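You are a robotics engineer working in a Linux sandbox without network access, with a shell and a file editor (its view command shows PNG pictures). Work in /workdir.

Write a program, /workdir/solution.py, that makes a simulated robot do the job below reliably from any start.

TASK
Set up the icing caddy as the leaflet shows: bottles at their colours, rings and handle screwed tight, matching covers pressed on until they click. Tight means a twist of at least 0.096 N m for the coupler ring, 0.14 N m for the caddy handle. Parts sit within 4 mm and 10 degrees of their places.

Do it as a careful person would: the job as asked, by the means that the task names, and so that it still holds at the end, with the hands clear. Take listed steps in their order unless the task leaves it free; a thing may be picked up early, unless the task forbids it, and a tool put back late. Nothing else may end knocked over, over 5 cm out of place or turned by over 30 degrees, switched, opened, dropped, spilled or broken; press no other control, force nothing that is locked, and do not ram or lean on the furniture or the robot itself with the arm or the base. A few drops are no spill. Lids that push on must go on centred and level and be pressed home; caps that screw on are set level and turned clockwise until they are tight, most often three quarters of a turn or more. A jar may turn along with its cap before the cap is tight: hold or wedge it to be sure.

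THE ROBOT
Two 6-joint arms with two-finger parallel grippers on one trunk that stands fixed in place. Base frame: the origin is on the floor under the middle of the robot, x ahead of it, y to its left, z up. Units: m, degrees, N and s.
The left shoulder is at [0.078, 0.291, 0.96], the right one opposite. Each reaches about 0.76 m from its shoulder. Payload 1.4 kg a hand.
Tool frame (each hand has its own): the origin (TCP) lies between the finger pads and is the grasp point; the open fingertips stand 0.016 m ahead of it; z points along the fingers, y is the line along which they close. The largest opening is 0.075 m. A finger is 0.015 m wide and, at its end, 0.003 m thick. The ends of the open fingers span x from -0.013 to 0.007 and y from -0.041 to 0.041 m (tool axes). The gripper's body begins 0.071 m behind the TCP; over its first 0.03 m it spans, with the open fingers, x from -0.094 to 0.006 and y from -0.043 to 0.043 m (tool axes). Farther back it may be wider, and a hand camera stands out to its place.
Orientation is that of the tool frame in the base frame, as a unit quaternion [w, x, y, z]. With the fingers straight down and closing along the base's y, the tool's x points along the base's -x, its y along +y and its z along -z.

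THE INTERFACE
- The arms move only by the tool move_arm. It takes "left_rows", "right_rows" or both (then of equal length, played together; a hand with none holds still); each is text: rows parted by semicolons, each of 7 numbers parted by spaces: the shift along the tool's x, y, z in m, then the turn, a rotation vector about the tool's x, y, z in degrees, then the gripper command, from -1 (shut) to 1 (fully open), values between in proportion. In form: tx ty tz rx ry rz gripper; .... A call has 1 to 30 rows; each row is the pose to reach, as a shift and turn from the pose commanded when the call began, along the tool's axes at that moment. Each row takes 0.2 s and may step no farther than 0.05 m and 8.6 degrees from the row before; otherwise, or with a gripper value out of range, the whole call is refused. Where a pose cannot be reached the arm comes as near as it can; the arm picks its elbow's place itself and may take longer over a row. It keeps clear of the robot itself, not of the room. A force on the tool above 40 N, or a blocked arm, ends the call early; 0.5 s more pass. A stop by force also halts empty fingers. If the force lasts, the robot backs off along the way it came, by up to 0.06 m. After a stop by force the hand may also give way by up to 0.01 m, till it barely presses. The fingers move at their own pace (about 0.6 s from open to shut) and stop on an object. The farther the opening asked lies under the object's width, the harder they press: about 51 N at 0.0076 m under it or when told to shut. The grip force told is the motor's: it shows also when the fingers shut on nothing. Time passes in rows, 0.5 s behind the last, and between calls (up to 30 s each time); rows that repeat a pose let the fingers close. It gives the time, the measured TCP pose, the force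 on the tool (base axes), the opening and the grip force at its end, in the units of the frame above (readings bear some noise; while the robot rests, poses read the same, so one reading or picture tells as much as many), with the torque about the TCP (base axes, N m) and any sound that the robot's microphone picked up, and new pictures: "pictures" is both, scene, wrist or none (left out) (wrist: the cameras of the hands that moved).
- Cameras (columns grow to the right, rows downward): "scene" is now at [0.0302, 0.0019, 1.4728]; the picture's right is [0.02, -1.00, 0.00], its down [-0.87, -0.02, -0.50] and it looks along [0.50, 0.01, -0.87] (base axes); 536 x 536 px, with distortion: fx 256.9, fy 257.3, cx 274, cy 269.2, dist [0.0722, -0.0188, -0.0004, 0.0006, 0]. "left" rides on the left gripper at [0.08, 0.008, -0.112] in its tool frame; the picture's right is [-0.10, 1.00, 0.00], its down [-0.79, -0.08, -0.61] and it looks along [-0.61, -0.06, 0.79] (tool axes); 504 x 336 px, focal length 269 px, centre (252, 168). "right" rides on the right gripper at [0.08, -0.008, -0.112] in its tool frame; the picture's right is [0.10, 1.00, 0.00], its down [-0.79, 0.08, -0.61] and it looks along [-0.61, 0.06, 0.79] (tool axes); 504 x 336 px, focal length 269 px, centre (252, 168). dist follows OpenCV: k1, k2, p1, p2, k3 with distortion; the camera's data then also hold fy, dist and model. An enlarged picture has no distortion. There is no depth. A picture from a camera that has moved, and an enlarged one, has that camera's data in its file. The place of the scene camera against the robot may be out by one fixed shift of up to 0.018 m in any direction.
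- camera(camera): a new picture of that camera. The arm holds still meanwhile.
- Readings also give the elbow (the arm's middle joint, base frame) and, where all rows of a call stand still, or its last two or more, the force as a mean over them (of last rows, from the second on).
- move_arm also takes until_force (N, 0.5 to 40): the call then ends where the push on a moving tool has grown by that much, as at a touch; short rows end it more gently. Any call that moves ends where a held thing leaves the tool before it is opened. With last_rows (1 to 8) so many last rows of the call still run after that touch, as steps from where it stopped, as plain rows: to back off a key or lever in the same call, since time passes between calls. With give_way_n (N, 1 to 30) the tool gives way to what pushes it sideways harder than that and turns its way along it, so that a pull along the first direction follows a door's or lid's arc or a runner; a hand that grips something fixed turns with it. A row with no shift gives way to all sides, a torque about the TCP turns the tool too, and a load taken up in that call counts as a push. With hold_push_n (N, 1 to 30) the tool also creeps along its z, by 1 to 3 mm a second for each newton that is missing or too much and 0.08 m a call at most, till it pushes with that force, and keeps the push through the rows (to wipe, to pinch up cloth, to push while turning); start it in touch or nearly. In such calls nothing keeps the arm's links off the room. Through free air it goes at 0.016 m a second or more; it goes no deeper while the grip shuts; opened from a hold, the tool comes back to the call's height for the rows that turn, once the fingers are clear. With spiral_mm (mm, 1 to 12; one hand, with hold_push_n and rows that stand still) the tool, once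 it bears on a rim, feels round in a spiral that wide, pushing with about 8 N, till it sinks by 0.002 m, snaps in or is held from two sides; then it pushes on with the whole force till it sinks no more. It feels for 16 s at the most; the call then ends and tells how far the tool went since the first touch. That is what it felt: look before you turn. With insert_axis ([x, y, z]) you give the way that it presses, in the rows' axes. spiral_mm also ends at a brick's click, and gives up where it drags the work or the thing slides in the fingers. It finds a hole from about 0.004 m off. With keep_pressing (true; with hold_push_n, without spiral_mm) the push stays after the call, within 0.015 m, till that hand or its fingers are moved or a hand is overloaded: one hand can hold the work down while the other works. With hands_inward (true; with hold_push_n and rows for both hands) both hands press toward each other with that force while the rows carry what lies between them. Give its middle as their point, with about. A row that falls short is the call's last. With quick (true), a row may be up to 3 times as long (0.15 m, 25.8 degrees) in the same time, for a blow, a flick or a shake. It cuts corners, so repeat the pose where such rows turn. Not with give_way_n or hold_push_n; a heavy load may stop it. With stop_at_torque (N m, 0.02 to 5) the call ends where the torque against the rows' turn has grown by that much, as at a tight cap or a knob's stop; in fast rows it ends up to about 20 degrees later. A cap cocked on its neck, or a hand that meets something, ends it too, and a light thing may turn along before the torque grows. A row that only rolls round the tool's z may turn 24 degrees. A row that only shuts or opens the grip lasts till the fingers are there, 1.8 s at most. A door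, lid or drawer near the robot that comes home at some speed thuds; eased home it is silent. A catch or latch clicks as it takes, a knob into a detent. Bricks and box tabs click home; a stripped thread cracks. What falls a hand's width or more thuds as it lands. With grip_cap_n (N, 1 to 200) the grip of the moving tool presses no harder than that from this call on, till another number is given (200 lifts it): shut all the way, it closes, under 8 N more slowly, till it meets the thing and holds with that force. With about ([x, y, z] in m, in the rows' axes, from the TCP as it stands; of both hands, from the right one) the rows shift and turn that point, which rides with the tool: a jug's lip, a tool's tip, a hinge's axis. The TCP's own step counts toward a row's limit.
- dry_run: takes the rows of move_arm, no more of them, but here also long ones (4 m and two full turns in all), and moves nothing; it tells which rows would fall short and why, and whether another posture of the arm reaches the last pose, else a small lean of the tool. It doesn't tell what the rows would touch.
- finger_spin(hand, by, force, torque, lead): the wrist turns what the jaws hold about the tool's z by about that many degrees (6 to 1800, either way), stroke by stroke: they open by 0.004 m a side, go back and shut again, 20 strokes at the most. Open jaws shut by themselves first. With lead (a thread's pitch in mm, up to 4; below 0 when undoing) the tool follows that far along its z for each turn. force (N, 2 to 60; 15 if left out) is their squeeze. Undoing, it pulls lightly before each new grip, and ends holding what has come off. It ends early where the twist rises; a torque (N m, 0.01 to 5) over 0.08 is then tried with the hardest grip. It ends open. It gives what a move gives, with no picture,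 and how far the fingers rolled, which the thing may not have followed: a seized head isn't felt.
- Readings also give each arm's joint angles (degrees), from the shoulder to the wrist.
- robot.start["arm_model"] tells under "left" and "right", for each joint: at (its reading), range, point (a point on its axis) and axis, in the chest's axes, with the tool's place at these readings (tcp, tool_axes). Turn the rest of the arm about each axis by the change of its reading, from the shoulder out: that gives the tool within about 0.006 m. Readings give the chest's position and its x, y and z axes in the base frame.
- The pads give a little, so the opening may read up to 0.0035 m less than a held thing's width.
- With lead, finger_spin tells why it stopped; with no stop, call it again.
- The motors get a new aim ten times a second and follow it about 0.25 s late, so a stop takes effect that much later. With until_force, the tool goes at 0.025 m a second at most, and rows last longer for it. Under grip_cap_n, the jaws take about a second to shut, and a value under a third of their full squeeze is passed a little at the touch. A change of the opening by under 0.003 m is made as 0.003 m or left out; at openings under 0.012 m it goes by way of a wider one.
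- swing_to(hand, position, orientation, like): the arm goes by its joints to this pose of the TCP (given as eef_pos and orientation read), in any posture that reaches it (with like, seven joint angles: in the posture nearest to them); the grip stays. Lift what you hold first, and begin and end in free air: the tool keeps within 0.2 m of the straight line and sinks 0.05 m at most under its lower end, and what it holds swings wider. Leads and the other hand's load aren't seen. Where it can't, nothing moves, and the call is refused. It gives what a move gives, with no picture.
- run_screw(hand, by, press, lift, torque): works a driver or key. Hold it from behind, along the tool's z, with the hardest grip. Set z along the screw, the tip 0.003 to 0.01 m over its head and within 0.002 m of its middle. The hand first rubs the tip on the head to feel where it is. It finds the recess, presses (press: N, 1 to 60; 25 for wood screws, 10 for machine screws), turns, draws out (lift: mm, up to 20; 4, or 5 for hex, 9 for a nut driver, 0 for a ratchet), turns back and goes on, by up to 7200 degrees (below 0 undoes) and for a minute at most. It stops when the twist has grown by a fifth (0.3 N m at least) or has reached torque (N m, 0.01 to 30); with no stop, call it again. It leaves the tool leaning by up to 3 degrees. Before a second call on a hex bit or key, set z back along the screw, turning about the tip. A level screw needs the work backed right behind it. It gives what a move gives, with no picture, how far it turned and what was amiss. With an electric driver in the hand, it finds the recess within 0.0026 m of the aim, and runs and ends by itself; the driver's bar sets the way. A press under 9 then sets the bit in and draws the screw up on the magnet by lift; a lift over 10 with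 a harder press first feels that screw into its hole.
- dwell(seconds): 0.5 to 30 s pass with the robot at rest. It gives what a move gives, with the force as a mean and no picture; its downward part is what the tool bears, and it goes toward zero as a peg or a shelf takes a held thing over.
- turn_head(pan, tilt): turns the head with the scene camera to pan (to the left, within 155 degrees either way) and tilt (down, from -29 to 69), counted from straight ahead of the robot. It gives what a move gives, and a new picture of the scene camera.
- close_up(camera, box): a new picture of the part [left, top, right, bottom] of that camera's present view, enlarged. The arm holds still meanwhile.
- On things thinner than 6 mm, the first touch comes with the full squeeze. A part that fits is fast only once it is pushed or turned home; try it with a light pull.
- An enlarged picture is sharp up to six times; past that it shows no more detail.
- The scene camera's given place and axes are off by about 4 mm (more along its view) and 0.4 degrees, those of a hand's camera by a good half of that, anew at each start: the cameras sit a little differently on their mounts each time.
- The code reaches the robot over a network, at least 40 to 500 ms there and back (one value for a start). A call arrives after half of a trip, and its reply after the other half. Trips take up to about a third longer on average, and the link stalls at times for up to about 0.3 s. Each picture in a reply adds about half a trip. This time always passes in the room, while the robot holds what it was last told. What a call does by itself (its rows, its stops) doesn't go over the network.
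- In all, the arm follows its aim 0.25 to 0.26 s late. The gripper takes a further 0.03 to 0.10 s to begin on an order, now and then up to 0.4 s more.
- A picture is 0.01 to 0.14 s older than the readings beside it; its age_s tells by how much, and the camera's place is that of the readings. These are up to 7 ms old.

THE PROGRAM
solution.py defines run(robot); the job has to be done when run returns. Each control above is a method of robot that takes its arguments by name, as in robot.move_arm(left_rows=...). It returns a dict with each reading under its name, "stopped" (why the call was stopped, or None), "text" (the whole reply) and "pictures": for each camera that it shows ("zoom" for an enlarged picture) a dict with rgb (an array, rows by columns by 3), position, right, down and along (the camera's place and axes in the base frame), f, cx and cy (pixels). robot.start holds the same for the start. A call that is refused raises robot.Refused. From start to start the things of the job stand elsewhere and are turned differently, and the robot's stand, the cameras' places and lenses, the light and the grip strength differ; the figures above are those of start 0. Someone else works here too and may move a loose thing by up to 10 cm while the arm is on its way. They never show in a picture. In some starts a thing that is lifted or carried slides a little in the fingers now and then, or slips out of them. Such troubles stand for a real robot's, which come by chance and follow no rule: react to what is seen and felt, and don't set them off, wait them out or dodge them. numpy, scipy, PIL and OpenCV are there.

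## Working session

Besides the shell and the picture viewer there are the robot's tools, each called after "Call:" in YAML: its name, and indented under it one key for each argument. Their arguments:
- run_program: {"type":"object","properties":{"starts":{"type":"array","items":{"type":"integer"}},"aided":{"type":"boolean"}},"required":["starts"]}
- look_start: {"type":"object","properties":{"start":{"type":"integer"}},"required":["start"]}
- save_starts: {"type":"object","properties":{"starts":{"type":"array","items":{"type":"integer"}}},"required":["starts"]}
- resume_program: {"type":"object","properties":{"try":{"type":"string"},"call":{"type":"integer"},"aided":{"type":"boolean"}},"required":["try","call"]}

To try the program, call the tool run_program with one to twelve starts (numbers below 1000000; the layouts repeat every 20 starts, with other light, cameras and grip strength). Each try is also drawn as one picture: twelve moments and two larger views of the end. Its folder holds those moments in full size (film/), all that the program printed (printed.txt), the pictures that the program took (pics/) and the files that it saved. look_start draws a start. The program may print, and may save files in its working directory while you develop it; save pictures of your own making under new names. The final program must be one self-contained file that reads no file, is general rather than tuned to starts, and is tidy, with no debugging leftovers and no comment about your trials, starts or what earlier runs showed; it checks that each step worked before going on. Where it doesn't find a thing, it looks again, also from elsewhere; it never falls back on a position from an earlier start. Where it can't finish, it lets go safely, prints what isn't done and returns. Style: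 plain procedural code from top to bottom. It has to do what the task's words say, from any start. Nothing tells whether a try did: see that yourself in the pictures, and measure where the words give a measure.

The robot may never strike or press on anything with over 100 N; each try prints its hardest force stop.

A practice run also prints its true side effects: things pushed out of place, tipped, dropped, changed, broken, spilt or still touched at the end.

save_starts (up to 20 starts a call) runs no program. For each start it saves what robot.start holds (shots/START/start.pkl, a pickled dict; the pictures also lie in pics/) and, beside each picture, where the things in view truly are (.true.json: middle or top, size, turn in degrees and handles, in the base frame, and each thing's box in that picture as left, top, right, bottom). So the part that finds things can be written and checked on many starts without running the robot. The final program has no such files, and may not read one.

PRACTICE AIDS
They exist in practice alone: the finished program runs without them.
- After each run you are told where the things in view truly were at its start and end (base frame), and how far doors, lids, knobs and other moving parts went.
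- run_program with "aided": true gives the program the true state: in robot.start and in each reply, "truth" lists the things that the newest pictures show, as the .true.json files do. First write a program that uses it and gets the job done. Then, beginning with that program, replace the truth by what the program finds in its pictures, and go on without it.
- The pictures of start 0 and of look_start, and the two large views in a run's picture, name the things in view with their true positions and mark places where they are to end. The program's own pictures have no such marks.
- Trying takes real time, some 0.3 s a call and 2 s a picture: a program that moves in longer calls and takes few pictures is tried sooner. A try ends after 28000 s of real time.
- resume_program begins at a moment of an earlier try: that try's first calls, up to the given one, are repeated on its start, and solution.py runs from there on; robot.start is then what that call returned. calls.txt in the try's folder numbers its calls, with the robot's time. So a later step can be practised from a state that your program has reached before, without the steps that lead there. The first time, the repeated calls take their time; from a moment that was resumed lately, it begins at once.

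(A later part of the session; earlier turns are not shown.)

View /workdir/my/a.png

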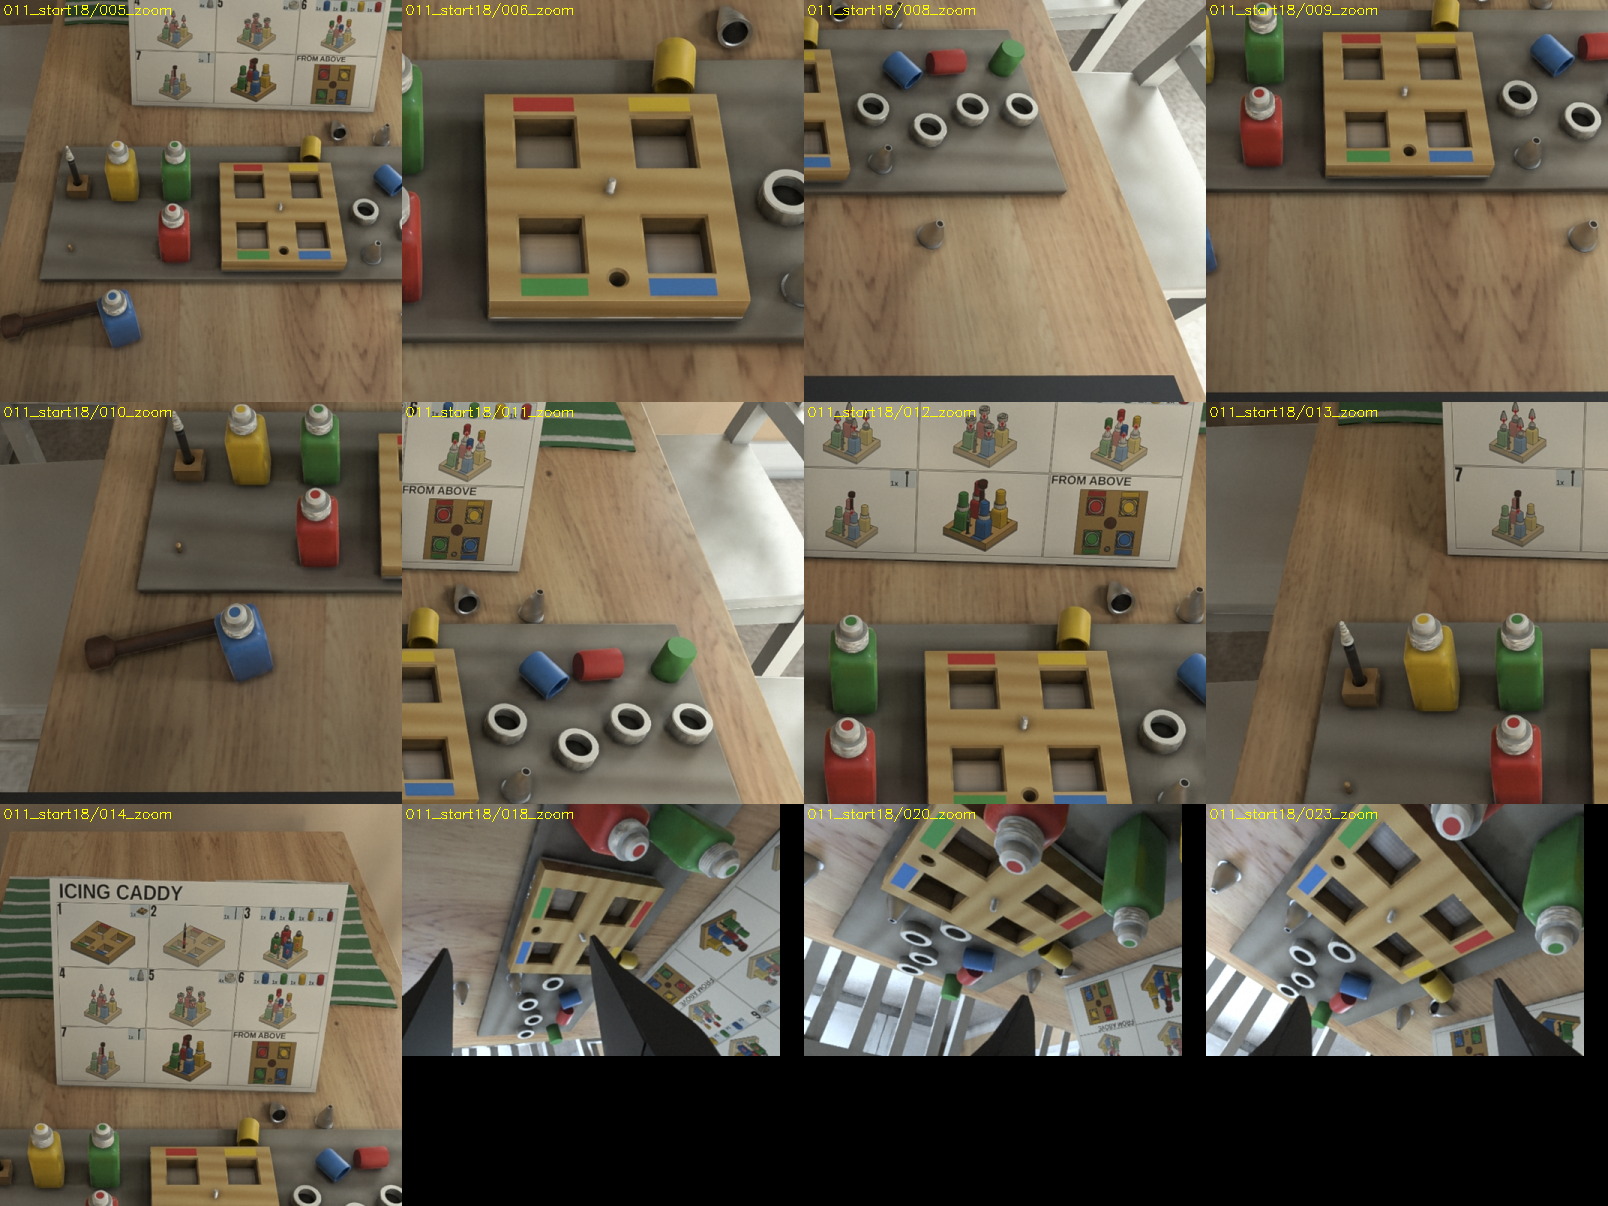

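Call:
run_program:
  starts: [0,1,2,3,6,8,10,11,12,14,15,16]
  aided: true

```text
start 0: the program ran to its end; ended at 102 s after 58 calls; force stops 0; side effects: none; picture: runs/012_start0/film.png
truly, at the start (base frame, m): red icing bottle middle [0.289, 0.105, 0.774], turned -170.0 degrees; icing tip middle [0.4, -0.177, 0.785], turned 156.0 degrees; yellow icing bottle middle [0.53, 0.21, 0.821], turned -90.0 degrees; icing tip middle [0.638, -0.114, 0.773], turned 88.0 degrees; green icing bottle middle [0.53, 0.13, 0.821], turned -90.0 degrees; icing tip middle [0.321, -0.237, 0.773], turned 104.0 degrees; blue icing bottle middle [0.335, 0.194, 0.809], turned 139.0 degrees; icing tip middle [0.32, -0.324, 0.773], turned 49.0 degrees; coupler ring middle [0.485, -0.15, 0.774], turned -90.0 degrees; red tip cover middle [0.602, -0.302, 0.781], turned 0.0 degrees; coupler ring middle [0.494, -0.2, 0.774], turned 175.0 degrees; yellow tip cover middle [0.586, -0.16, 0.781], turned 103.0 degrees; coupler ring middle [0.485, -0.27, 0.774], turned -90.0 degrees; green tip cover middle [0.555, -0.33, 0.786], turned -90.0 degrees; coupler ring middle [0.485, -0.33, 0.774], turned -90.0 degrees; blue tip cover middle [0.687, -0.223, 0.769], turned 177.0 degrees
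truly, at the end (base frame, m): red icing bottle middle [0.289, 0.105, 0.774], turned -170.0 degrees; icing tip middle [0.4, -0.177, 0.785], turned 156.0 degrees; yellow icing bottle middle [0.53, 0.21, 0.821], turned -90.0 degrees; icing tip middle [0.638, -0.114, 0.773], turned 88.0 degrees; green icing bottle middle [0.53, 0.13, 0.821], turned -90.0 degrees; icing tip middle [0.321, -0.237, 0.773], turned 104.0 degrees; blue icing bottle middle [0.335, 0.194, 0.809], turned 139.0 degrees; icing tip middle [0.32, -0.324, 0.773], turned 49.0 degrees; tip brush middle [0.53, 0.28, 0.82], turned -90.0 degrees; coupler ring middle [0.485, -0.15, 0.774], turned -90.0 degrees; red tip cover middle [0.602, -0.302, 0.781], turned 0.0 degrees; coupler ring middle [0.494, -0.2, 0.774], turned 175.0 degrees; yellow tip cover middle [0.586, -0.16, 0.781], turned 103.0 degrees; coupler ring middle [0.485, -0.27, 0.774], turned -90.0 degrees; green tip cover middle [0.555, -0.33, 0.786], turned -90.0 degrees; coupler ring middle [0.485, -0.33, 0.774], turned -90.0 degrees
[12] before [ 0.01 -0.06 -1.13 -0.32 -0.28 -0.2 ]
[13] after [ 0.07 -0.14 -0.76 -0.42 -0.2  -0.18] False
[34] 10 [-0.49 -0.33  0.   -1.26  0.25 -3.04  0.   -1.1  -0.74  0.2  -0.09 -0.35 -0.03 -0.05 -0.04 -0.08 -0.15 -0.09] [0.42 1.52 0.71] [ 0.06 -0.14 -0.1 ] [ -6.58 -13.55   0.46]
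[34] before [ 0.31 -0.8   0.21 -0.89 -0.15  0.62]
[35] after [ 0.05 -0.47  0.5  -0.63 -0.31  0.49] False
[58] 10 [-0.32 -0.84  1.45 -4.61 -0.17 -2.99  0.   -2.47  0.14  0.31  0.44 -1.34 -0.07  0.08  0.07 -0.09 -0.14 -0.05] [0.37 3.06 3.98] [ 0.27 -0.21 -0.24] [-13.84  -7.6    7.04]
real time 127 robot 105 calls 59 sim 102.3

start 1: the program ran to its end; ended at 115 s after 60 calls; force stops 0; side effects: none; picture: runs/012_start1/film.png
truly, at the start (base frame, m): red icing bottle middle [0.425, 0.18, 0.821], turned -90.0 degrees; icing tip middle [0.36, -0.034, 0.773], turned -61.0 degrees; yellow icing bottle middle [0.685, 0.203, 0.802], turned -10.0 degrees; icing tip middle [0.437, -0.245, 0.785], turned 68.0 degrees; green icing bottle middle [0.53, 0.18, 0.821], turned -90.0 degrees; icing tip middle [0.662, -0.021, 0.764], turned -93.0 degrees; blue icing bottle middle [0.425, 0.26, 0.821], turned -90.0 degrees; icing tip middle [0.36, -0.208, 0.773], turned -161.0 degrees; tip brush middle [0.53, 0.33, 0.82], turned -90.0 degrees; coupler ring middle [0.485, -0.1, 0.774], turned -90.0 degrees; red tip cover middle [0.555, -0.22, 0.786], turned -90.0 degrees; coupler ring middle [0.501, -0.16, 0.774], turned 54.0 degrees; yellow tip cover middle [0.619, -0.127, 0.781], turned 0.0 degrees; coupler ring middle [0.485, -0.22, 0.774], turned -90.0 degrees; green tip cover middle [0.555, -0.28, 0.786], turned -90.0 degrees; coupler ring middle [0.485, -0.28, 0.774], turned -90.0 degrees
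truly, at the end (base frame, m): red icing bottle middle [0.425, 0.18, 0.821], turned -90.0 degrees; icing tip middle [0.36, -0.034, 0.773], turned -61.0 degrees; yellow icing bottle middle [0.685, 0.203, 0.802], turned -10.0 degrees; icing tip middle [0.437, -0.245, 0.785], turned 68.0 degrees; green icing bottle middle [0.53, 0.18, 0.821], turned -90.0 degrees; icing tip middle [0.662, -0.021, 0.764], turned -93.0 degrees; blue icing bottle middle [0.425, 0.26, 0.821], turned -90.0 degrees; icing tip middle [0.36, -0.208, 0.773], turned -161.0 degrees; tip brush middle [0.53, 0.33, 0.82], turned -90.0 degrees; coupler ring middle [0.485, -0.1, 0.774], turned -90.0 degrees; red tip cover middle [0.555, -0.22, 0.786], turned -90.0 degrees; coupler ring middle [0.501, -0.16, 0.774], turned 54.0 degrees; yellow tip cover middle [0.619, -0.127, 0.781], turned 0.0 degrees; coupler ring middle [0.485, -0.22, 0.774], turned -90.0 degrees; green tip cover middle [0.555, -0.28, 0.786], turned -90.0 degrees; coupler ring middle [0.485, -0.28, 0.774], turned -90.0 degrees
[12] before [ 0.06 -0.75  0.37 -1.04 -0.13  0.36]
[13] after [-0.02 -0.6   0.36 -0.87 -0.32  0.2 ] False
[38] 10 [ 0.26  0.01  0.16 -4.64  0.04 -1.5   0.   -0.75 -0.24  0.21 -0.2  -2.25 -0.   -0.08  0.02  0.08 -0.04 -0.08] [-0.85 -0.64  0.67] [-0.27  0.17  0.21] [-21.32  -9.22   8.7 ]
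[38] before [ 0.22 -0.56 -0.34 -0.81 -0.41  0.27]
[39] after [ 0.18 -0.53  0.26 -0.74 -0.15  0.32] False
[60] 10 [-0.21 -0.07  0.68 -1.46  1.07  1.67 -0.   -1.02  0.18  0.06  0.41  0.1   0.04  0.02  0.06 -0.02 -0.02 -0.04] [ 0.34 -0.99 -0.17] [-0.34 -0.14 -0.1 ] [-9.91 -9.17  8.49]
real time 148 robot 121 calls 61 sim 115.1

start 2: the program ran to its end; ended at 105 s after 56 calls; force stops 0; side effects: none; picture: runs/012_start2/film.png
truly, at the start (base frame, m): red icing bottle middle [0.425, 0.23, 0.821], turned -90.0 degrees; icing tip middle [0.343, 0.246, 0.764], turned 103.0 degrees; yellow icing bottle middle [0.53, 0.31, 0.821], turned -90.0 degrees; icing tip middle [0.365, -0.159, 0.773], turned -152.0 degrees; green icing bottle middle [0.53, 0.23, 0.821], turned -90.0 degrees; icing tip middle [0.414, -0.091, 0.785], turned -90.0 degrees; blue icing bottle middle [0.425, 0.31, 0.821], turned -90.0 degrees; icing tip middle [0.32, -0.129, 0.773], turned -87.0 degrees; coupler ring middle [0.485, -0.05, 0.774], turned -90.0 degrees; red tip cover middle [0.555, -0.17, 0.786], turned -90.0 degrees; coupler ring middle [0.485, -0.11, 0.774], turned -90.0 degrees; yellow tip cover middle [0.596, -0.048, 0.781], turned 127.0 degrees; coupler ring middle [0.485, -0.17, 0.774], turned -90.0 degrees; green tip cover middle [0.657, -0.176, 0.769], turned 75.0 degrees; coupler ring middle [0.485, -0.23, 0.774], turned -90.0 degrees; blue tip cover middle [0.642, -0.142, 0.769], turned 97.0 degrees
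truly, at the end (base frame, m): red icing bottle middle [0.425, 0.23, 0.821], turned -90.0 degrees; icing tip middle [0.343, 0.246, 0.764], turned 103.0 degrees; yellow icing bottle middle [0.53, 0.31, 0.821], turned -90.0 degrees; icing tip middle [0.365, -0.159, 0.773], turned -152.0 degrees; green icing bottle middle [0.53, 0.23, 0.821], turned -90.0 degrees; icing tip middle [0.414, -0.091, 0.785], turned -90.0 degrees; blue icing bottle middle [0.425, 0.31, 0.821], turned -90.0 degrees; icing tip middle [0.32, -0.129, 0.773], turned -87.0 degrees; tip brush middle [0.53, 0.38, 0.82], turned -90.0 degrees; coupler ring middle [0.485, -0.05, 0.774], turned -90.0 degrees; red tip cover middle [0.555, -0.17, 0.786], turned -90.0 degrees; coupler ring middle [0.485, -0.11, 0.774], turned -90.0 degrees; yellow tip cover middle [0.596, -0.048, 0.781], turned 127.0 degrees; coupler ring middle [0.485, -0.17, 0.774], turned -90.0 degrees; green tip cover middle [0.657, -0.176, 0.769], turned 75.0 degrees; coupler ring middle [0.485, -0.23, 0.774], turned -90.0 degrees
[12] before [-0.34 -0.75 -0.04 -0.88 -0.36 -0.24]
[13] after [-0.17 -0.68  0.11 -0.86 -0.25 -0.27] False
[34] 10 [-0.28 -0.57 -0.02  1.73 -0.2   0.1   0.   -1.31 -0.16 -0.39  0.74 -0.15  0.06 -0.01 -0.06 -0.04 -0.15  0.03] [-1.72  0.08 -1.92] [-0.4  -0.13 -0.  ] [ 2.64 -1.34 -4.96]
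[34] before [ 0.28 -0.37 -0.56 -0.63  0.18  0.31]
[35] after [ 0.15 -0.21 -0.22 -0.51  0.05  0.19] False
[56] 10 [ 0.26 -0.78  0.09  3.23  0.21  0.93  0.   -1.75 -0.16 -0.63 -2.61 -1.67  0.05 -0.02  0.01 -0.06  0.01 -0.05] [1.42 0.19 0.17] [ 0.23 -0.01 -0.08] [ 9.59 -3.13 -2.93]
real time 138 robot 113 calls 57 sim 105.1

start 3: the program ran to its end; ended at 93 s after 58 calls; force stops 0; side effects: none; picture: runs/012_start3/film.png
truly, at the start (base frame, m): red icing bottle middle [0.425, 0.13, 0.821], turned -90.0 degrees; icing tip middle [0.415, -0.15, 0.785], turned -90.0 degrees; yellow icing bottle middle [0.731, 0.248, 0.774], turned 153.0 degrees; icing tip middle [0.392, -0.282, 0.785], turned 8.0 degrees; green icing bottle middle [0.67, 0.073, 0.796], turned 77.0 degrees; icing tip middle [0.343, -0.263, 0.773], turned 157.0 degrees; blue icing bottle middle [0.425, 0.21, 0.821], turned -90.0 degrees; icing tip middle [0.324, -0.196, 0.773], turned 178.0 degrees; coupler ring middle [0.485, -0.15, 0.774], turned -90.0 degrees; red tip cover middle [0.575, -0.272, 0.781], turned 92.0 degrees; coupler ring middle [0.501, -0.207, 0.774], turned -24.0 degrees; yellow tip cover middle [0.663, -0.096, 0.77], turned -53.0 degrees; coupler ring middle [0.46, -0.268, 0.774], turned -17.0 degrees; green tip cover middle [0.555, -0.33, 0.786], turned -90.0 degrees; coupler ring middle [0.485, -0.33, 0.774], turned -90.0 degrees; blue tip cover middle [0.6, -0.191, 0.781], turned -78.0 degrees
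truly, at the end (base frame, m): red icing bottle middle [0.425, 0.13, 0.821], turned -90.0 degrees; icing tip middle [0.415, -0.15, 0.785], turned -90.0 degrees; yellow icing bottle middle [0.731, 0.248, 0.774], turned 153.0 degrees; icing tip middle [0.392, -0.282, 0.785], turned 8.0 degrees; green icing bottle middle [0.67, 0.073, 0.796], turned 77.0 degrees; icing tip middle [0.343, -0.263, 0.773], turned 157.0 degrees; blue icing bottle middle [0.425, 0.21, 0.821], turned -90.0 degrees; icing tip middle [0.324, -0.196, 0.773], turned 178.0 degrees; tip brush middle [0.53, 0.28, 0.82], turned -90.0 degrees; coupler ring middle [0.485, -0.15, 0.774], turned -90.0 degrees; red tip cover middle [0.575, -0.272, 0.781], turned 92.0 degrees; coupler ring middle [0.501, -0.207, 0.774], turned -24.0 degrees; yellow tip cover middle [0.663, -0.096, 0.77], turned -53.0 degrees; coupler ring middle [0.46, -0.268, 0.774], turned -17.0 degrees; green tip cover middle [0.555, -0.33, 0.786], turned -90.0 degrees; coupler ring middle [0.485, -0.33, 0.774], turned -90.0 degrees
[12] before [ 0.09 -0.17 -0.83 -0.3  -0.15 -0.3 ]
[13] after [ 0.05 -0.13 -0.64 -0.25 -0.26 -0.31] False
[36] 10 [-0.47  0.02  0.2  -3.74 -0.64  3.11 -0.   -0.64  0.23 -0.28  1.43 -1.23 -0.04  0.   -0.02  0.03  0.07 -0.05] [ 1.48 -0.48 -1.84] [-0.15  0.35  0.11] [-18.62  12.4    7.01]
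[36] before [-0.55 -0.11 -0.59 -0.47 -0.57 -0.06]
[37] after [-0.35 -0.27  0.15 -0.54 -0.37 -0.01] False
[58] 10 [-0.52 -0.97  0.97  0.38 -1.72  0.45 -0.   -1.6  -0.73  1.6  -1.07 -0.94 -0.05 -0.04 -0.01  0.03 -0.01 -0.01] [ 1.34  1.83 -2.83] [0.11 0.18 0.06] [4.   5.97 5.37]
real time 130 robot 100 calls 59 sim 93.1

start 6: the program ran to its end; ended at 99 s after 58 calls; force stops 0; side effects: none; picture: runs/012_start6/film.png
truly, at the start (base frame, m): red icing bottle middle [0.425, 0.08, 0.821], turned -90.0 degrees; icing tip middle [0.34, 0.053, 0.764], turned 100.0 degrees; yellow icing bottle middle [0.53, 0.16, 0.821], turned -90.0 degrees; icing tip middle [0.394, -0.36, 0.785], turned -89.0 degrees; green icing bottle middle [0.53, 0.08, 0.821], turned -90.0 degrees; icing tip middle [0.357, -0.292, 0.773], turned 100.0 degrees; blue icing bottle middle [0.288, 0.215, 0.774], turned -180.0 degrees; icing tip middle [0.331, -0.246, 0.773], turned -59.0 degrees; coupler ring middle [0.485, -0.2, 0.774], turned -90.0 degrees; red tip cover middle [0.643, -0.326, 0.769], turned -175.0 degrees; coupler ring middle [0.485, -0.26, 0.774], turned -90.0 degrees; yellow tip cover middle [0.587, -0.196, 0.781], turned 55.0 degrees; coupler ring middle [0.485, -0.32, 0.774], turned -90.0 degrees; green tip cover middle [0.577, -0.346, 0.781], turned -41.0 degrees; coupler ring middle [0.485, -0.38, 0.774], turned -90.0 degrees; blue tip cover middle [0.544, -0.29, 0.781], turned -61.0 degrees
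truly, at the end (base frame, m): red icing bottle middle [0.425, 0.08, 0.821], turned -90.0 degrees; icing tip middle [0.34, 0.053, 0.764], turned 100.0 degrees; yellow icing bottle middle [0.53, 0.16, 0.821], turned -90.0 degrees; icing tip middle [0.394, -0.36, 0.785], turned -89.0 degrees; green icing bottle middle [0.53, 0.08, 0.821], turned -90.0 degrees; icing tip middle [0.357, -0.292, 0.773], turned 100.0 degrees; blue icing bottle middle [0.288, 0.215, 0.774], turned -180.0 degrees; icing tip middle [0.331, -0.246, 0.773], turned -59.0 degrees; tip brush middle [0.53, 0.23, 0.82], turned -90.0 degrees; coupler ring middle [0.485, -0.2, 0.774], turned -90.0 degrees; red tip cover middle [0.643, -0.326, 0.769], turned -175.0 degrees; coupler ring middle [0.485, -0.26, 0.774], turned -90.0 degrees; yellow tip cover middle [0.587, -0.196, 0.781], turned 55.0 degrees; coupler ring middle [0.485, -0.32, 0.774], turned -90.0 degrees; green tip cover middle [0.577, -0.346, 0.781], turned -41.0 degrees; coupler ring middle [0.485, -0.38, 0.774], turned -90.0 degrees
[12] before [-0.19 -0.23 -0.79 -0.24 -0.38 -0.22]
[13] after [-0.18 -0.29 -0.46 -0.36 -0.41 -0.35] False
[34] 10 [ 0.23 -0.57  0.81 -1.35  1.54  1.11 -0.   -1.02  1.48 -0.8  -1.31 -0.49 -0.06 -0.07 -0.12 -0.03 -0.07 -0.04] [-1.49 -3.13 -0.01] [0.05 0.21 0.24] [-19.    -5.48   7.57]
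[34] before [ 0.31 -0.43 -0.55 -0.65 -0.07  0.33]
[35] after [ 0.16 -0.23 -0.19 -0.5  -0.04  0.25] False
[58] 10 [-0.38 -0.04  0.1  -0.71 -0.2   0.91 -0.   -0.29  0.4   0.36  2.28 -0.99  0.05 -0.12 -0.12 -0.05  0.03  0.06] [ 0.82  0.96 -5.85] [-0.39 -0.06 -0.08] [-19.3   -1.81   8.02]
real time 131 robot 103 calls 59 sim 98.5

start 8: the program ran to its end; ended at 95 s after 58 calls; force stops 0; side effects: none; picture: runs/012_start8/film.png
truly, at the start (base frame, m): red icing bottle middle [0.425, 0.13, 0.821], turned -90.0 degrees; icing tip middle [0.355, -0.081, 0.773], turned 69.0 degrees; yellow icing bottle middle [0.53, 0.21, 0.821], turned -90.0 degrees; icing tip middle [0.414, -0.264, 0.785], turned 105.0 degrees; green icing bottle middle [0.693, 0.113, 0.798], turned 174.0 degrees; icing tip middle [0.315, -0.265, 0.773], turned -27.0 degrees; blue icing bottle middle [0.425, 0.21, 0.821], turned -90.0 degrees; icing tip middle [0.415, -0.33, 0.785], turned -90.0 degrees; tip brush middle [0.53, 0.28, 0.82], turned -90.0 degrees; coupler ring middle [0.485, -0.15, 0.774], turned -90.0 degrees; red tip cover middle [0.604, -0.251, 0.781], turned 0.0 degrees; coupler ring middle [0.485, -0.21, 0.774], turned -90.0 degrees; yellow tip cover middle [0.555, -0.15, 0.786], turned -90.0 degrees; coupler ring middle [0.485, -0.27, 0.774], turned -90.0 degrees; green tip cover middle [0.649, -0.304, 0.769], turned -1.0 degrees; coupler ring middle [0.485, -0.33, 0.774], turned -90.0 degrees
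truly, at the end (base frame, m): red icing bottle middle [0.425, 0.13, 0.821], turned -90.0 degrees; icing tip middle [0.355, -0.081, 0.773], turned 69.0 degrees; yellow icing bottle middle [0.53, 0.21, 0.821], turned -90.0 degrees; icing tip middle [0.414, -0.264, 0.785], turned 105.0 degrees; green icing bottle middle [0.693, 0.113, 0.798], turned 174.0 degrees; icing tip middle [0.315, -0.265, 0.773], turned -27.0 degrees; blue icing bottle middle [0.425, 0.21, 0.821], turned -90.0 degrees; icing tip middle [0.415, -0.33, 0.785], turned -90.0 degrees; tip brush middle [0.53, 0.28, 0.82], turned -90.0 degrees; coupler ring middle [0.485, -0.15, 0.774], turned -90.0 degrees; red tip cover middle [0.604, -0.251, 0.781], turned 0.0 degrees; coupler ring middle [0.485, -0.21, 0.774], turned -90.0 degrees; yellow tip cover middle [0.555, -0.15, 0.786], turned -90.0 degrees; coupler ring middle [0.485, -0.27, 0.774], turned -90.0 degrees; green tip cover middle [0.649, -0.304, 0.769], turned -1.0 degrees; coupler ring middle [0.485, -0.33, 0.774], turned -90.0 degrees
[12] before [ 0.23 -0.6  -0.3  -0.57 -0.17  0.67]
[13] after [ 0.16 -0.56 -0.17 -0.59 -0.21  0.6 ] False
[34] 10 [-0.71  0.25  1.02  0.79 -1.5   1.64  0.   -0.6   1.36  0.66 -0.85 -0.3   0.04 -0.01  0.1   0.03  0.    0.07] [-3.51 -0.76 -2.66] [-0.18  0.12  0.24] [5.57 3.5  7.25]
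[34] before [ 0.26 -0.37 -0.51 -0.6  -0.44  0.06]
[35] after [ 0.05 -0.32  0.11 -0.56 -0.32 -0.01] False
[58] 10 [-0.74 -0.04 -0.88 -2.5  -0.62 -1.18 -0.   -0.85 -0.99  0.21  2.49 -0.52  0.01 -0.07 -0.09 -0.12 -0.07 -0.07] [ 1.57 -0.9  -2.06] [-0.01 -0.06 -0.15] [-14.08   1.15   2.6 ]
real time 128 robot 99 calls 59 sim 95.0

start 10: the program ran to its end; ended at 109 s after 56 calls; force stops 0; side effects: none; picture: runs/012_start10/film.png
truly, at the start (base frame, m): red icing bottle middle [0.297, 0.113, 0.774], turned 88.0 degrees; icing tip middle [0.395, -0.141, 0.785], turned 124.0 degrees; yellow icing bottle middle [0.53, 0.21, 0.821], turned -90.0 degrees; icing tip middle [0.401, -0.217, 0.785], turned 135.0 degrees; green icing bottle middle [0.53, 0.13, 0.821], turned -90.0 degrees; icing tip middle [0.611, -0.287, 0.785], turned -29.0 degrees; blue icing bottle middle [0.277, 0.235, 0.774], turned -105.0 degrees; icing tip middle [0.316, -0.341, 0.773], turned -12.0 degrees; coupler ring middle [0.485, -0.15, 0.774], turned -90.0 degrees; red tip cover middle [0.543, -0.256, 0.781], turned -92.0 degrees; coupler ring middle [0.485, -0.21, 0.774], turned -90.0 degrees; yellow tip cover middle [0.619, -0.078, 0.781], turned 0.0 degrees; coupler ring middle [0.485, -0.27, 0.774], turned -90.0 degrees; green tip cover middle [0.555, -0.33, 0.786], turned -90.0 degrees; coupler ring middle [0.485, -0.33, 0.774], turned -90.0 degrees; blue tip cover middle [0.681, -0.177, 0.769], turned 180.0 degrees
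truly, at the end (base frame, m): red icing bottle middle [0.297, 0.113, 0.774], turned 88.0 degrees; icing tip middle [0.395, -0.141, 0.785], turned 124.0 degrees; yellow icing bottle middle [0.53, 0.21, 0.821], turned -90.0 degrees; icing tip middle [0.401, -0.217, 0.785], turned 135.0 degrees; green icing bottle middle [0.53, 0.13, 0.821], turned -90.0 degrees; icing tip middle [0.611, -0.287, 0.785], turned -29.0 degrees; blue icing bottle middle [0.277, 0.235, 0.774], turned -105.0 degrees; icing tip middle [0.316, -0.341, 0.773], turned -12.0 degrees; tip brush middle [0.53, 0.28, 0.82], turned -90.0 degrees; coupler ring middle [0.485, -0.15, 0.774], turned -90.0 degrees; red tip cover middle [0.543, -0.256, 0.781], turned -92.0 degrees; coupler ring middle [0.485, -0.21, 0.774], turned -90.0 degrees; yellow tip cover middle [0.619, -0.078, 0.781], turned 0.0 degrees; coupler ring middle [0.485, -0.27, 0.774], turned -90.0 degrees; green tip cover middle [0.555, -0.33, 0.786], turned -90.0 degrees; coupler ring middle [0.485, -0.33, 0.774], turned -90.0 degrees
[12] before [-0.04 -0.   -0.96 -0.24 -0.02 -0.  ]
[13] after [-0.1  -0.03 -0.68 -0.34 -0.2  -0.12] False
[34] 10 [ 0.56 -0.63  0.68 -1.32  1.69 -1.92  0.   -1.13 -0.17 -0.09 -1.14 -0.16  0.01 -0.05  0.01 -0.01 -0.08 -0.1 ] [-1.59 -1.67  2.41] [-0.04 -0.06  0.07] [ -6.54 -14.29   9.18]
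[34] before [ 0.41 -1.3   0.48 -0.7   0.07  0.22]
[35] after [ 0.16 -0.8   0.93 -0.66 -0.06  0.08] False
[56] 10 [-0.12 -0.31  0.18 -0.26  1.02 -0.89 -0.   -1.24  0.23 -2.29  0.2  -0.38 -0.01  0.01 -0.03 -0.1   0.05 -0.04] [0.06 0.1  0.89] [-0.06 -0.27 -0.22] [ -7.1  -10.5    9.08]
real time 138 robot 110 calls 57 sim 108.7

start 11: the program ran to its end; ended at 95 s after 56 calls; force stops 0; side effects: none; picture: runs/012_start11/film.png
truly, at the start (base frame, m): red icing bottle middle [0.352, 0.09, 0.809], turned 56.0 degrees; icing tip middle [0.359, -0.194, 0.773], turned 134.0 degrees; yellow icing bottle middle [0.53, 0.16, 0.821], turned -90.0 degrees; icing tip middle [0.538, -0.313, 0.785], turned 123.0 degrees; green icing bottle middle [0.53, 0.08, 0.821], turned -90.0 degrees; icing tip middle [0.334, -0.284, 0.764], turned -112.0 degrees; blue icing bottle middle [0.283, 0.181, 0.774], turned 177.0 degrees; icing tip middle [0.346, -0.326, 0.773], turned -179.0 degrees; coupler ring middle [0.485, -0.2, 0.774], turned -90.0 degrees; red tip cover middle [0.652, -0.345, 0.769], turned 103.0 degrees; coupler ring middle [0.485, -0.26, 0.774], turned -90.0 degrees; yellow tip cover middle [0.601, -0.116, 0.781], turned 40.0 degrees; coupler ring middle [0.485, -0.32, 0.774], turned -90.0 degrees; green tip cover middle [0.555, -0.38, 0.786], turned -90.0 degrees; coupler ring middle [0.485, -0.38, 0.774], turned -90.0 degrees; blue tip cover middle [0.587, -0.265, 0.781], turned -10.0 degrees
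truly, at the end (base frame, m): red icing bottle middle [0.352, 0.09, 0.809], turned 56.0 degrees; icing tip middle [0.359, -0.194, 0.773], turned 134.0 degrees; yellow icing bottle middle [0.53, 0.16, 0.821], turned -90.0 degrees; icing tip middle [0.538, -0.313, 0.785], turned 123.0 degrees; green icing bottle middle [0.53, 0.08, 0.821], turned -90.0 degrees; icing tip middle [0.334, -0.284, 0.764], turned -112.0 degrees; blue icing bottle middle [0.283, 0.181, 0.774], turned 177.0 degrees; icing tip middle [0.346, -0.326, 0.773], turned -179.0 degrees; tip brush middle [0.53, 0.23, 0.82], turned -90.0 degrees; coupler ring middle [0.485, -0.2, 0.774], turned -90.0 degrees; red tip cover middle [0.652, -0.345, 0.769], turned 103.0 degrees; coupler ring middle [0.485, -0.26, 0.774], turned -90.0 degrees; yellow tip cover middle [0.601, -0.116, 0.781], turned 40.0 degrees; coupler ring middle [0.485, -0.32, 0.774], turned -90.0 degrees; green tip cover middle [0.555, -0.38, 0.786], turned -90.0 degrees; coupler ring middle [0.485, -0.38, 0.774], turned -90.0 degrees
[12] before [-0.74 -0.64 -0.16 -0.83 -0.89 -0.64]
[13] after [-0.53 -0.55 -0.09 -0.72 -0.65 -0.43] False
[34] 10 [ 0.01 -0.31  0.56 -3.72  1.53 -1.97  0.   -1.1   0.11 -0.14 -1.44  0.46  0.03 -0.04  0.   -0.04 -0.08 -0.07] [-0.32 -1.54 -2.25] [0.01 0.09 0.11] [-19.27  -7.81   7.7 ]
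[34] before [ 0.8  -0.49 -0.81 -0.15  0.16  0.81]
[35] after [ 0.43 -0.28 -0.48  0.02  0.17  0.64] False
[56] 10 [-0.27 -0.15 -1.24 -0.54 -1.23  2.1  -0.   -0.84  0.47 -0.32  0.36 -0.85 -0.01 -0.09  0.02  0.03  0.   -0.03] [ 0.26  2.49 -0.16] [0.14 0.03 0.03] [-10.02  -7.9   -4.06]
real time 128 robot 98 calls 57 sim 95.3

start 12: the program ran to its end; ended at 103 s after 58 calls; force stops 0; side effects: none; picture: runs/012_start12/film.png
truly, at the start (base frame, m): red icing bottle middle [0.425, 0.13, 0.821], turned -90.0 degrees; icing tip middle [0.415, -0.15, 0.785], turned -90.0 degrees; yellow icing bottle middle [0.677, 0.173, 0.782], turned -162.0 degrees; icing tip middle [0.611, -0.231, 0.785], turned 83.0 degrees; green icing bottle middle [0.53, 0.13, 0.821], turned -90.0 degrees; icing tip middle [0.319, -0.307, 0.773], turned -29.0 degrees; blue icing bottle middle [0.425, 0.21, 0.821], turned -90.0 degrees; icing tip middle [0.323, -0.245, 0.773], turned -104.0 degrees; coupler ring middle [0.485, -0.15, 0.774], turned -90.0 degrees; red tip cover middle [0.534, -0.272, 0.781], turned 100.0 degrees; coupler ring middle [0.485, -0.21, 0.774], turned -90.0 degrees; yellow tip cover middle [0.711, -0.218, 0.77], turned -19.0 degrees; coupler ring middle [0.485, -0.27, 0.774], turned -90.0 degrees; green tip cover middle [0.555, -0.33, 0.786], turned -90.0 degrees; coupler ring middle [0.485, -0.33, 0.774], turned -90.0 degrees; blue tip cover middle [0.555, -0.21, 0.786], turned -90.0 degrees
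truly, at the end (base frame, m): red icing bottle middle [0.425, 0.13, 0.821], turned -90.0 degrees; icing tip middle [0.415, -0.15, 0.785], turned -90.0 degrees; yellow icing bottle middle [0.677, 0.173, 0.782], turned -162.0 degrees; icing tip middle [0.611, -0.231, 0.785], turned 83.0 degrees; green icing bottle middle [0.53, 0.13, 0.821], turned -90.0 degrees; icing tip middle [0.319, -0.307, 0.773], turned -29.0 degrees; blue icing bottle middle [0.425, 0.21, 0.821], turned -90.0 degrees; icing tip middle [0.323, -0.245, 0.773], turned -104.0 degrees; tip brush middle [0.53, 0.28, 0.82], turned -90.0 degrees; coupler ring middle [0.485, -0.15, 0.774], turned -90.0 degrees; red tip cover middle [0.534, -0.272, 0.781], turned 100.0 degrees; coupler ring middle [0.485, -0.21, 0.774], turned -90.0 degrees; yellow tip cover middle [0.711, -0.218, 0.77], turned -19.0 degrees; coupler ring middle [0.485, -0.27, 0.774], turned -90.0 degrees; green tip cover middle [0.555, -0.33, 0.786], turned -90.0 degrees; coupler ring middle [0.485, -0.33, 0.774], turned -90.0 degrees
[12] before [-0.29 -0.49 -0.5  -0.8  -0.11 -0.16]
[13] after [-0.25 -0.36 -0.41 -0.76 -0.15 -0.12] False
[36] 10 [-0.12  0.43  0.29  3.72 -0.33 -1.33 -0.    0.41  0.24  0.22 -0.74 -0.91  0.06 -0.01 -0.03 -0.06  0.05 -0.13] [-0.12  0.82  1.56] [0.16 0.15 0.14] [22.    4.67  0.48]
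[36] before [-0.13 -0.55 -0.43 -0.56 -0.24  0.09]
[37] after [-0.17 -0.36 -0.17 -0.4  -0.15  0.1 ] False
[58] 10 [-0.04 -0.2  -0.02  1.32  1.03 -1.97  0.   -1.19 -0.42 -1.14  0.3  -1.06  0.01 -0.03 -0.01 -0.02 -0.05 -0.02] [-0.75  0.38 -0.93] [0.01 0.03 0.05] [13.4   7.31  1.98]
real time 140 robot 113 calls 59 sim 103.1

start 14: the program ran to its end; ended at 97 s after 56 calls; force stops 0; side effects: none; picture: runs/012_start14/film.png
truly, at the start (base frame, m): red icing bottle middle [0.293, 0.047, 0.774], turned 104.0 degrees; icing tip middle [0.398, -0.227, 0.785], turned -160.0 degrees; yellow icing bottle middle [0.53, 0.16, 0.821], turned -90.0 degrees; icing tip middle [0.618, -0.256, 0.785], turned -168.0 degrees; green icing bottle middle [0.53, 0.08, 0.821], turned -90.0 degrees; icing tip middle [0.57, -0.324, 0.785], turned -103.0 degrees; blue icing bottle middle [0.283, 0.14, 0.78], turned 90.0 degrees; icing tip middle [0.319, -0.308, 0.773], turned 161.0 degrees; tip brush middle [0.53, 0.23, 0.82], turned -90.0 degrees; coupler ring middle [0.485, -0.2, 0.774], turned -90.0 degrees; red tip cover middle [0.696, -0.26, 0.769], turned 45.0 degrees; coupler ring middle [0.485, -0.26, 0.774], turned -90.0 degrees; yellow tip cover middle [0.604, -0.145, 0.781], turned -55.0 degrees; coupler ring middle [0.485, -0.32, 0.774], turned -90.0 degrees; green tip cover middle [0.555, -0.38, 0.786], turned -90.0 degrees; coupler ring middle [0.485, -0.38, 0.774], turned -90.0 degrees
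truly, at the end (base frame, m): red icing bottle middle [0.293, 0.047, 0.774], turned 104.0 degrees; icing tip middle [0.398, -0.227, 0.785], turned -160.0 degrees; yellow icing bottle middle [0.53, 0.16, 0.821], turned -90.0 degrees; icing tip middle [0.618, -0.256, 0.785], turned -168.0 degrees; green icing bottle middle [0.53, 0.08, 0.821], turned -90.0 degrees; icing tip middle [0.57, -0.324, 0.785], turned -103.0 degrees; blue icing bottle middle [0.283, 0.14, 0.78], turned 90.0 degrees; icing tip middle [0.319, -0.308, 0.773], turned 161.0 degrees; tip brush middle [0.53, 0.23, 0.82], turned -90.0 degrees; coupler ring middle [0.485, -0.2, 0.774], turned -90.0 degrees; red tip cover middle [0.696, -0.26, 0.769], turned 45.0 degrees; coupler ring middle [0.485, -0.26, 0.774], turned -90.0 degrees; yellow tip cover middle [0.604, -0.145, 0.781], turned -55.0 degrees; coupler ring middle [0.485, -0.32, 0.774], turned -90.0 degrees; green tip cover middle [0.555, -0.38, 0.786], turned -90.0 degrees; coupler ring middle [0.485, -0.38, 0.774], turned -90.0 degrees
[12] before [-0.22 -0.24 -0.51 -0.72 -0.11 -0.36]
[13] after [-0.2  -0.23 -0.41 -0.66 -0.18 -0.32] False
[34] 10 [-0.32 -0.92  0.6   2.56  0.6   3.75  0.   -2.21 -0.12 -1.81 -2.42 -0.99  0.02 -0.08  0.06  0.2   0.19  0.06] [ 0.3  -0.85  0.75] [-0.08  0.18  0.07] [-0.36  6.79 12.27]
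[34] before [ 0.7  -0.83 -0.17 -0.26  0.27  0.78]
[35] after [ 0.21 -0.3  -0.08 -0.11 -0.02  0.37] False
[56] 10 [ 0.19 -0.1   0.1   2.03  1.09  2.96  0.   -0.29 -0.49 -0.02  0.25 -2.61 -0.01  0.03 -0.03 -0.   -0.02 -0.  ] [ 0.31 -0.32 -0.61] [-0.13 -0.07 -0.04] [-1.08  5.74  9.69]
real time 131 robot 104 calls 57 sim 96.8

start 15: the program ran to its end; ended at 109 s after 56 calls; force stops 0; side effects: none; picture: runs/012_start15/film.png
truly, at the start (base frame, m): red icing bottle middle [0.425, 0.13, 0.821], turned -90.0 degrees; icing tip middle [0.355, -0.067, 0.773], turned -166.0 degrees; yellow icing bottle middle [0.53, 0.21, 0.821], turned -90.0 degrees; icing tip middle [0.653, -0.065, 0.773], turned -50.0 degrees; green icing bottle middle [0.53, 0.13, 0.821], turned -90.0 degrees; icing tip middle [0.382, -0.228, 0.785], turned -43.0 degrees; blue icing bottle middle [0.425, 0.21, 0.821], turned -90.0 degrees; icing tip middle [0.607, -0.196, 0.785], turned 121.0 degrees; tip brush middle [0.53, 0.28, 0.82], turned -90.0 degrees; coupler ring middle [0.485, -0.15, 0.774], turned -90.0 degrees; red tip cover middle [0.78, -0.277, 0.77], turned 167.0 degrees; coupler ring middle [0.485, -0.21, 0.774], turned -90.0 degrees; yellow tip cover middle [0.555, -0.15, 0.786], turned -90.0 degrees; coupler ring middle [0.485, -0.27, 0.774], turned -90.0 degrees; green tip cover middle [0.558, -0.292, 0.781], turned 166.0 degrees; coupler ring middle [0.485, -0.33, 0.774], turned -90.0 degrees
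truly, at the end (base frame, m): red icing bottle middle [0.425, 0.13, 0.821], turned -90.0 degrees; icing tip middle [0.355, -0.067, 0.773], turned -166.0 degrees; yellow icing bottle middle [0.53, 0.21, 0.821], turned -90.0 degrees; icing tip middle [0.653, -0.065, 0.773], turned -50.0 degrees; green icing bottle middle [0.53, 0.13, 0.821], turned -90.0 degrees; icing tip middle [0.382, -0.228, 0.785], turned -43.0 degrees; blue icing bottle middle [0.425, 0.21, 0.821], turned -90.0 degrees; icing tip middle [0.607, -0.196, 0.785], turned 121.0 degrees; tip brush middle [0.53, 0.28, 0.82], turned -90.0 degrees; coupler ring middle [0.485, -0.15, 0.774], turned -90.0 degrees; red tip cover middle [0.78, -0.277, 0.77], turned 167.0 degrees; coupler ring middle [0.485, -0.21, 0.774], turned -90.0 degrees; yellow tip cover middle [0.555, -0.15, 0.786], turned -90.0 degrees; coupler ring middle [0.485, -0.27, 0.774], turned -90.0 degrees; green tip cover middle [0.558, -0.292, 0.781], turned 166.0 degrees; coupler ring middle [0.485, -0.33, 0.774], turned -90.0 degrees
[12] before [-0.47 -0.75 -0.09 -0.53  0.12 -0.22]
[13] after [-0.41 -0.39  0.17 -0.44 -0.17 -0.33] False
[34] 10 [-0.23  0.21  0.05  0.58 -0.5   1.51 -0.   -0.5   0.04 -1.25 -1.9  -0.53  0.02 -0.03 -0.07 -0.01  0.02  0.02] [-2.43  0.34  0.43] [0.2  0.06 0.16] [9.58 1.15 5.1 ]
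[34] before [ 0.06 -0.6  -0.1  -1.04 -0.42  0.39]
[35] after [-0.1  -0.46  0.24 -0.87 -0.33  0.25] False
[56] 10 [-0.55  0.56 -0.02 -0.84 -0.67  2.03 -0.    0.32 -0.03 -0.59  1.55  0.15  0.03 -0.03 -0.08  0.12  0.02  0.08] [0.32 0.86 1.92] [-0.16  0.09  0.07] [ 3.03 -2.86  4.9 ]
real time 136 robot 110 calls 57 sim 109.2

start 16: the program ran to its end; ended at 110 s after 58 calls; force stops 0; side effects: none; picture: runs/012_start16/film.png
truly, at the start (base frame, m): red icing bottle middle [0.292, 0.124, 0.774], turned 87.0 degrees; icing tip middle [0.425, -0.176, 0.785], turned 11.0 degrees; yellow icing bottle middle [0.53, 0.21, 0.821], turned -90.0 degrees; icing tip middle [0.611, -0.158, 0.785], turned -54.0 degrees; green icing bottle middle [0.53, 0.13, 0.821], turned -90.0 degrees; icing tip middle [0.32, -0.305, 0.773], turned 101.0 degrees; blue icing bottle middle [0.271, 0.199, 0.774], turned -10.0 degrees; icing tip middle [0.415, -0.33, 0.785], turned -90.0 degrees; coupler ring middle [0.485, -0.15, 0.774], turned -90.0 degrees; red tip cover middle [0.541, -0.258, 0.781], turned 86.0 degrees; coupler ring middle [0.485, -0.21, 0.774], turned -90.0 degrees; yellow tip cover middle [0.594, -0.103, 0.781], turned -139.0 degrees; coupler ring middle [0.47, -0.272, 0.774], turned 76.0 degrees; green tip cover middle [0.608, -0.308, 0.781], turned 0.0 degrees; coupler ring middle [0.485, -0.33, 0.774], turned -90.0 degrees; blue tip cover middle [0.555, -0.21, 0.786], turned -90.0 degrees
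truly, at the end (base frame, m): red icing bottle middle [0.292, 0.124, 0.774], turned 87.0 degrees; icing tip middle [0.425, -0.176, 0.785], turned 11.0 degrees; yellow icing bottle middle [0.53, 0.21, 0.821], turned -90.0 degrees; icing tip middle [0.611, -0.158, 0.785], turned -54.0 degrees; green icing bottle middle [0.53, 0.13, 0.821], turned -90.0 degrees; icing tip middle [0.32, -0.305, 0.773], turned 101.0 degrees; blue icing bottle middle [0.271, 0.199, 0.774], turned -10.0 degrees; icing tip middle [0.415, -0.33, 0.785], turned -90.0 degrees; tip brush middle [0.53, 0.28, 0.82], turned -90.0 degrees; coupler ring middle [0.485, -0.15, 0.774], turned -90.0 degrees; red tip cover middle [0.541, -0.258, 0.781], turned 86.0 degrees; coupler ring middle [0.485, -0.21, 0.774], turned -90.0 degrees; yellow tip cover middle [0.594, -0.103, 0.781], turned -139.0 degrees; coupler ring middle [0.47, -0.272, 0.774], turned 76.0 degrees; green tip cover middle [0.608, -0.308, 0.781], turned 0.0 degrees; coupler ring middle [0.485, -0.33, 0.774], turned -90.0 degrees
[12] before [-0.33 -0.49 -0.07 -1.04 -0.15 -0.3 ]
[13] after [-0.24 -0.42 -0.01 -0.86 -0.16 -0.25] False
[34] 10 [-0.64 -0.24  0.49 -0.88 -2.21 -1.73  0.   -0.86  0.99 -0.66 -1.43  0.33  0.02 -0.09 -0.04 -0.02  0.02 -0.04] [ 1.72 -0.94  1.42] [ 0.21  0.08 -0.02] [-3.29 -8.52 14.94]
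[34] before [-0.06 -0.38 -0.17 -0.69 -0.46  0.25]
[35] after [-0.11 -0.28  0.25 -0.71 -0.45  0.15] False
[58] 10 [-0.13  0.71 -1.8  -0.02  1.73 -0.56  0.    0.67 -0.94 -1.02  2.24  0.58  0.06  0.01  0.01 -0.07 -0.17 -0.04] [-0.54  1.97 -1.43] [-0.05 -0.42 -0.27] [-9.93 -6.99 11.67]
real time 140 robot 114 calls 59 sim 109.7
```

```bash
ls -la --time-style=full-iso /workdir/runs/*/log.pkl | tail -13 | awk '{print $7,$9}'
```

```text
08:08:16.880952603 /workdir/runs/011_start18/log.pkl
08:12:06.056963559 /workdir/runs/012_start0/log.pkl
08:12:29.600964685 /workdir/runs/012_start1/log.pkl
08:11:53.676962967 /workdir/runs/012_start10/log.pkl
08:11:43.004962457 /workdir/runs/012_start11/log.pkl
08:11:55.276963044 /workdir/runs/012_start12/log.pkl
08:12:14.020963940 /workdir/runs/012_start14/log.pkl
08:11:26.968961690 /workdir/runs/012_start15/log.pkl
08:11:31.716961917 /workdir/runs/012_start16/log.pkl
08:12:20.564964253 /workdir/runs/012_start2/log.pkl
08:11:45.000962552 /workdir/runs/012_start3/log.pkl
08:11:23.224961511 /workdir/runs/012_start6/log.pkl
08:11:19.920961353 /workdir/runs/012_start8/log.pkl
```

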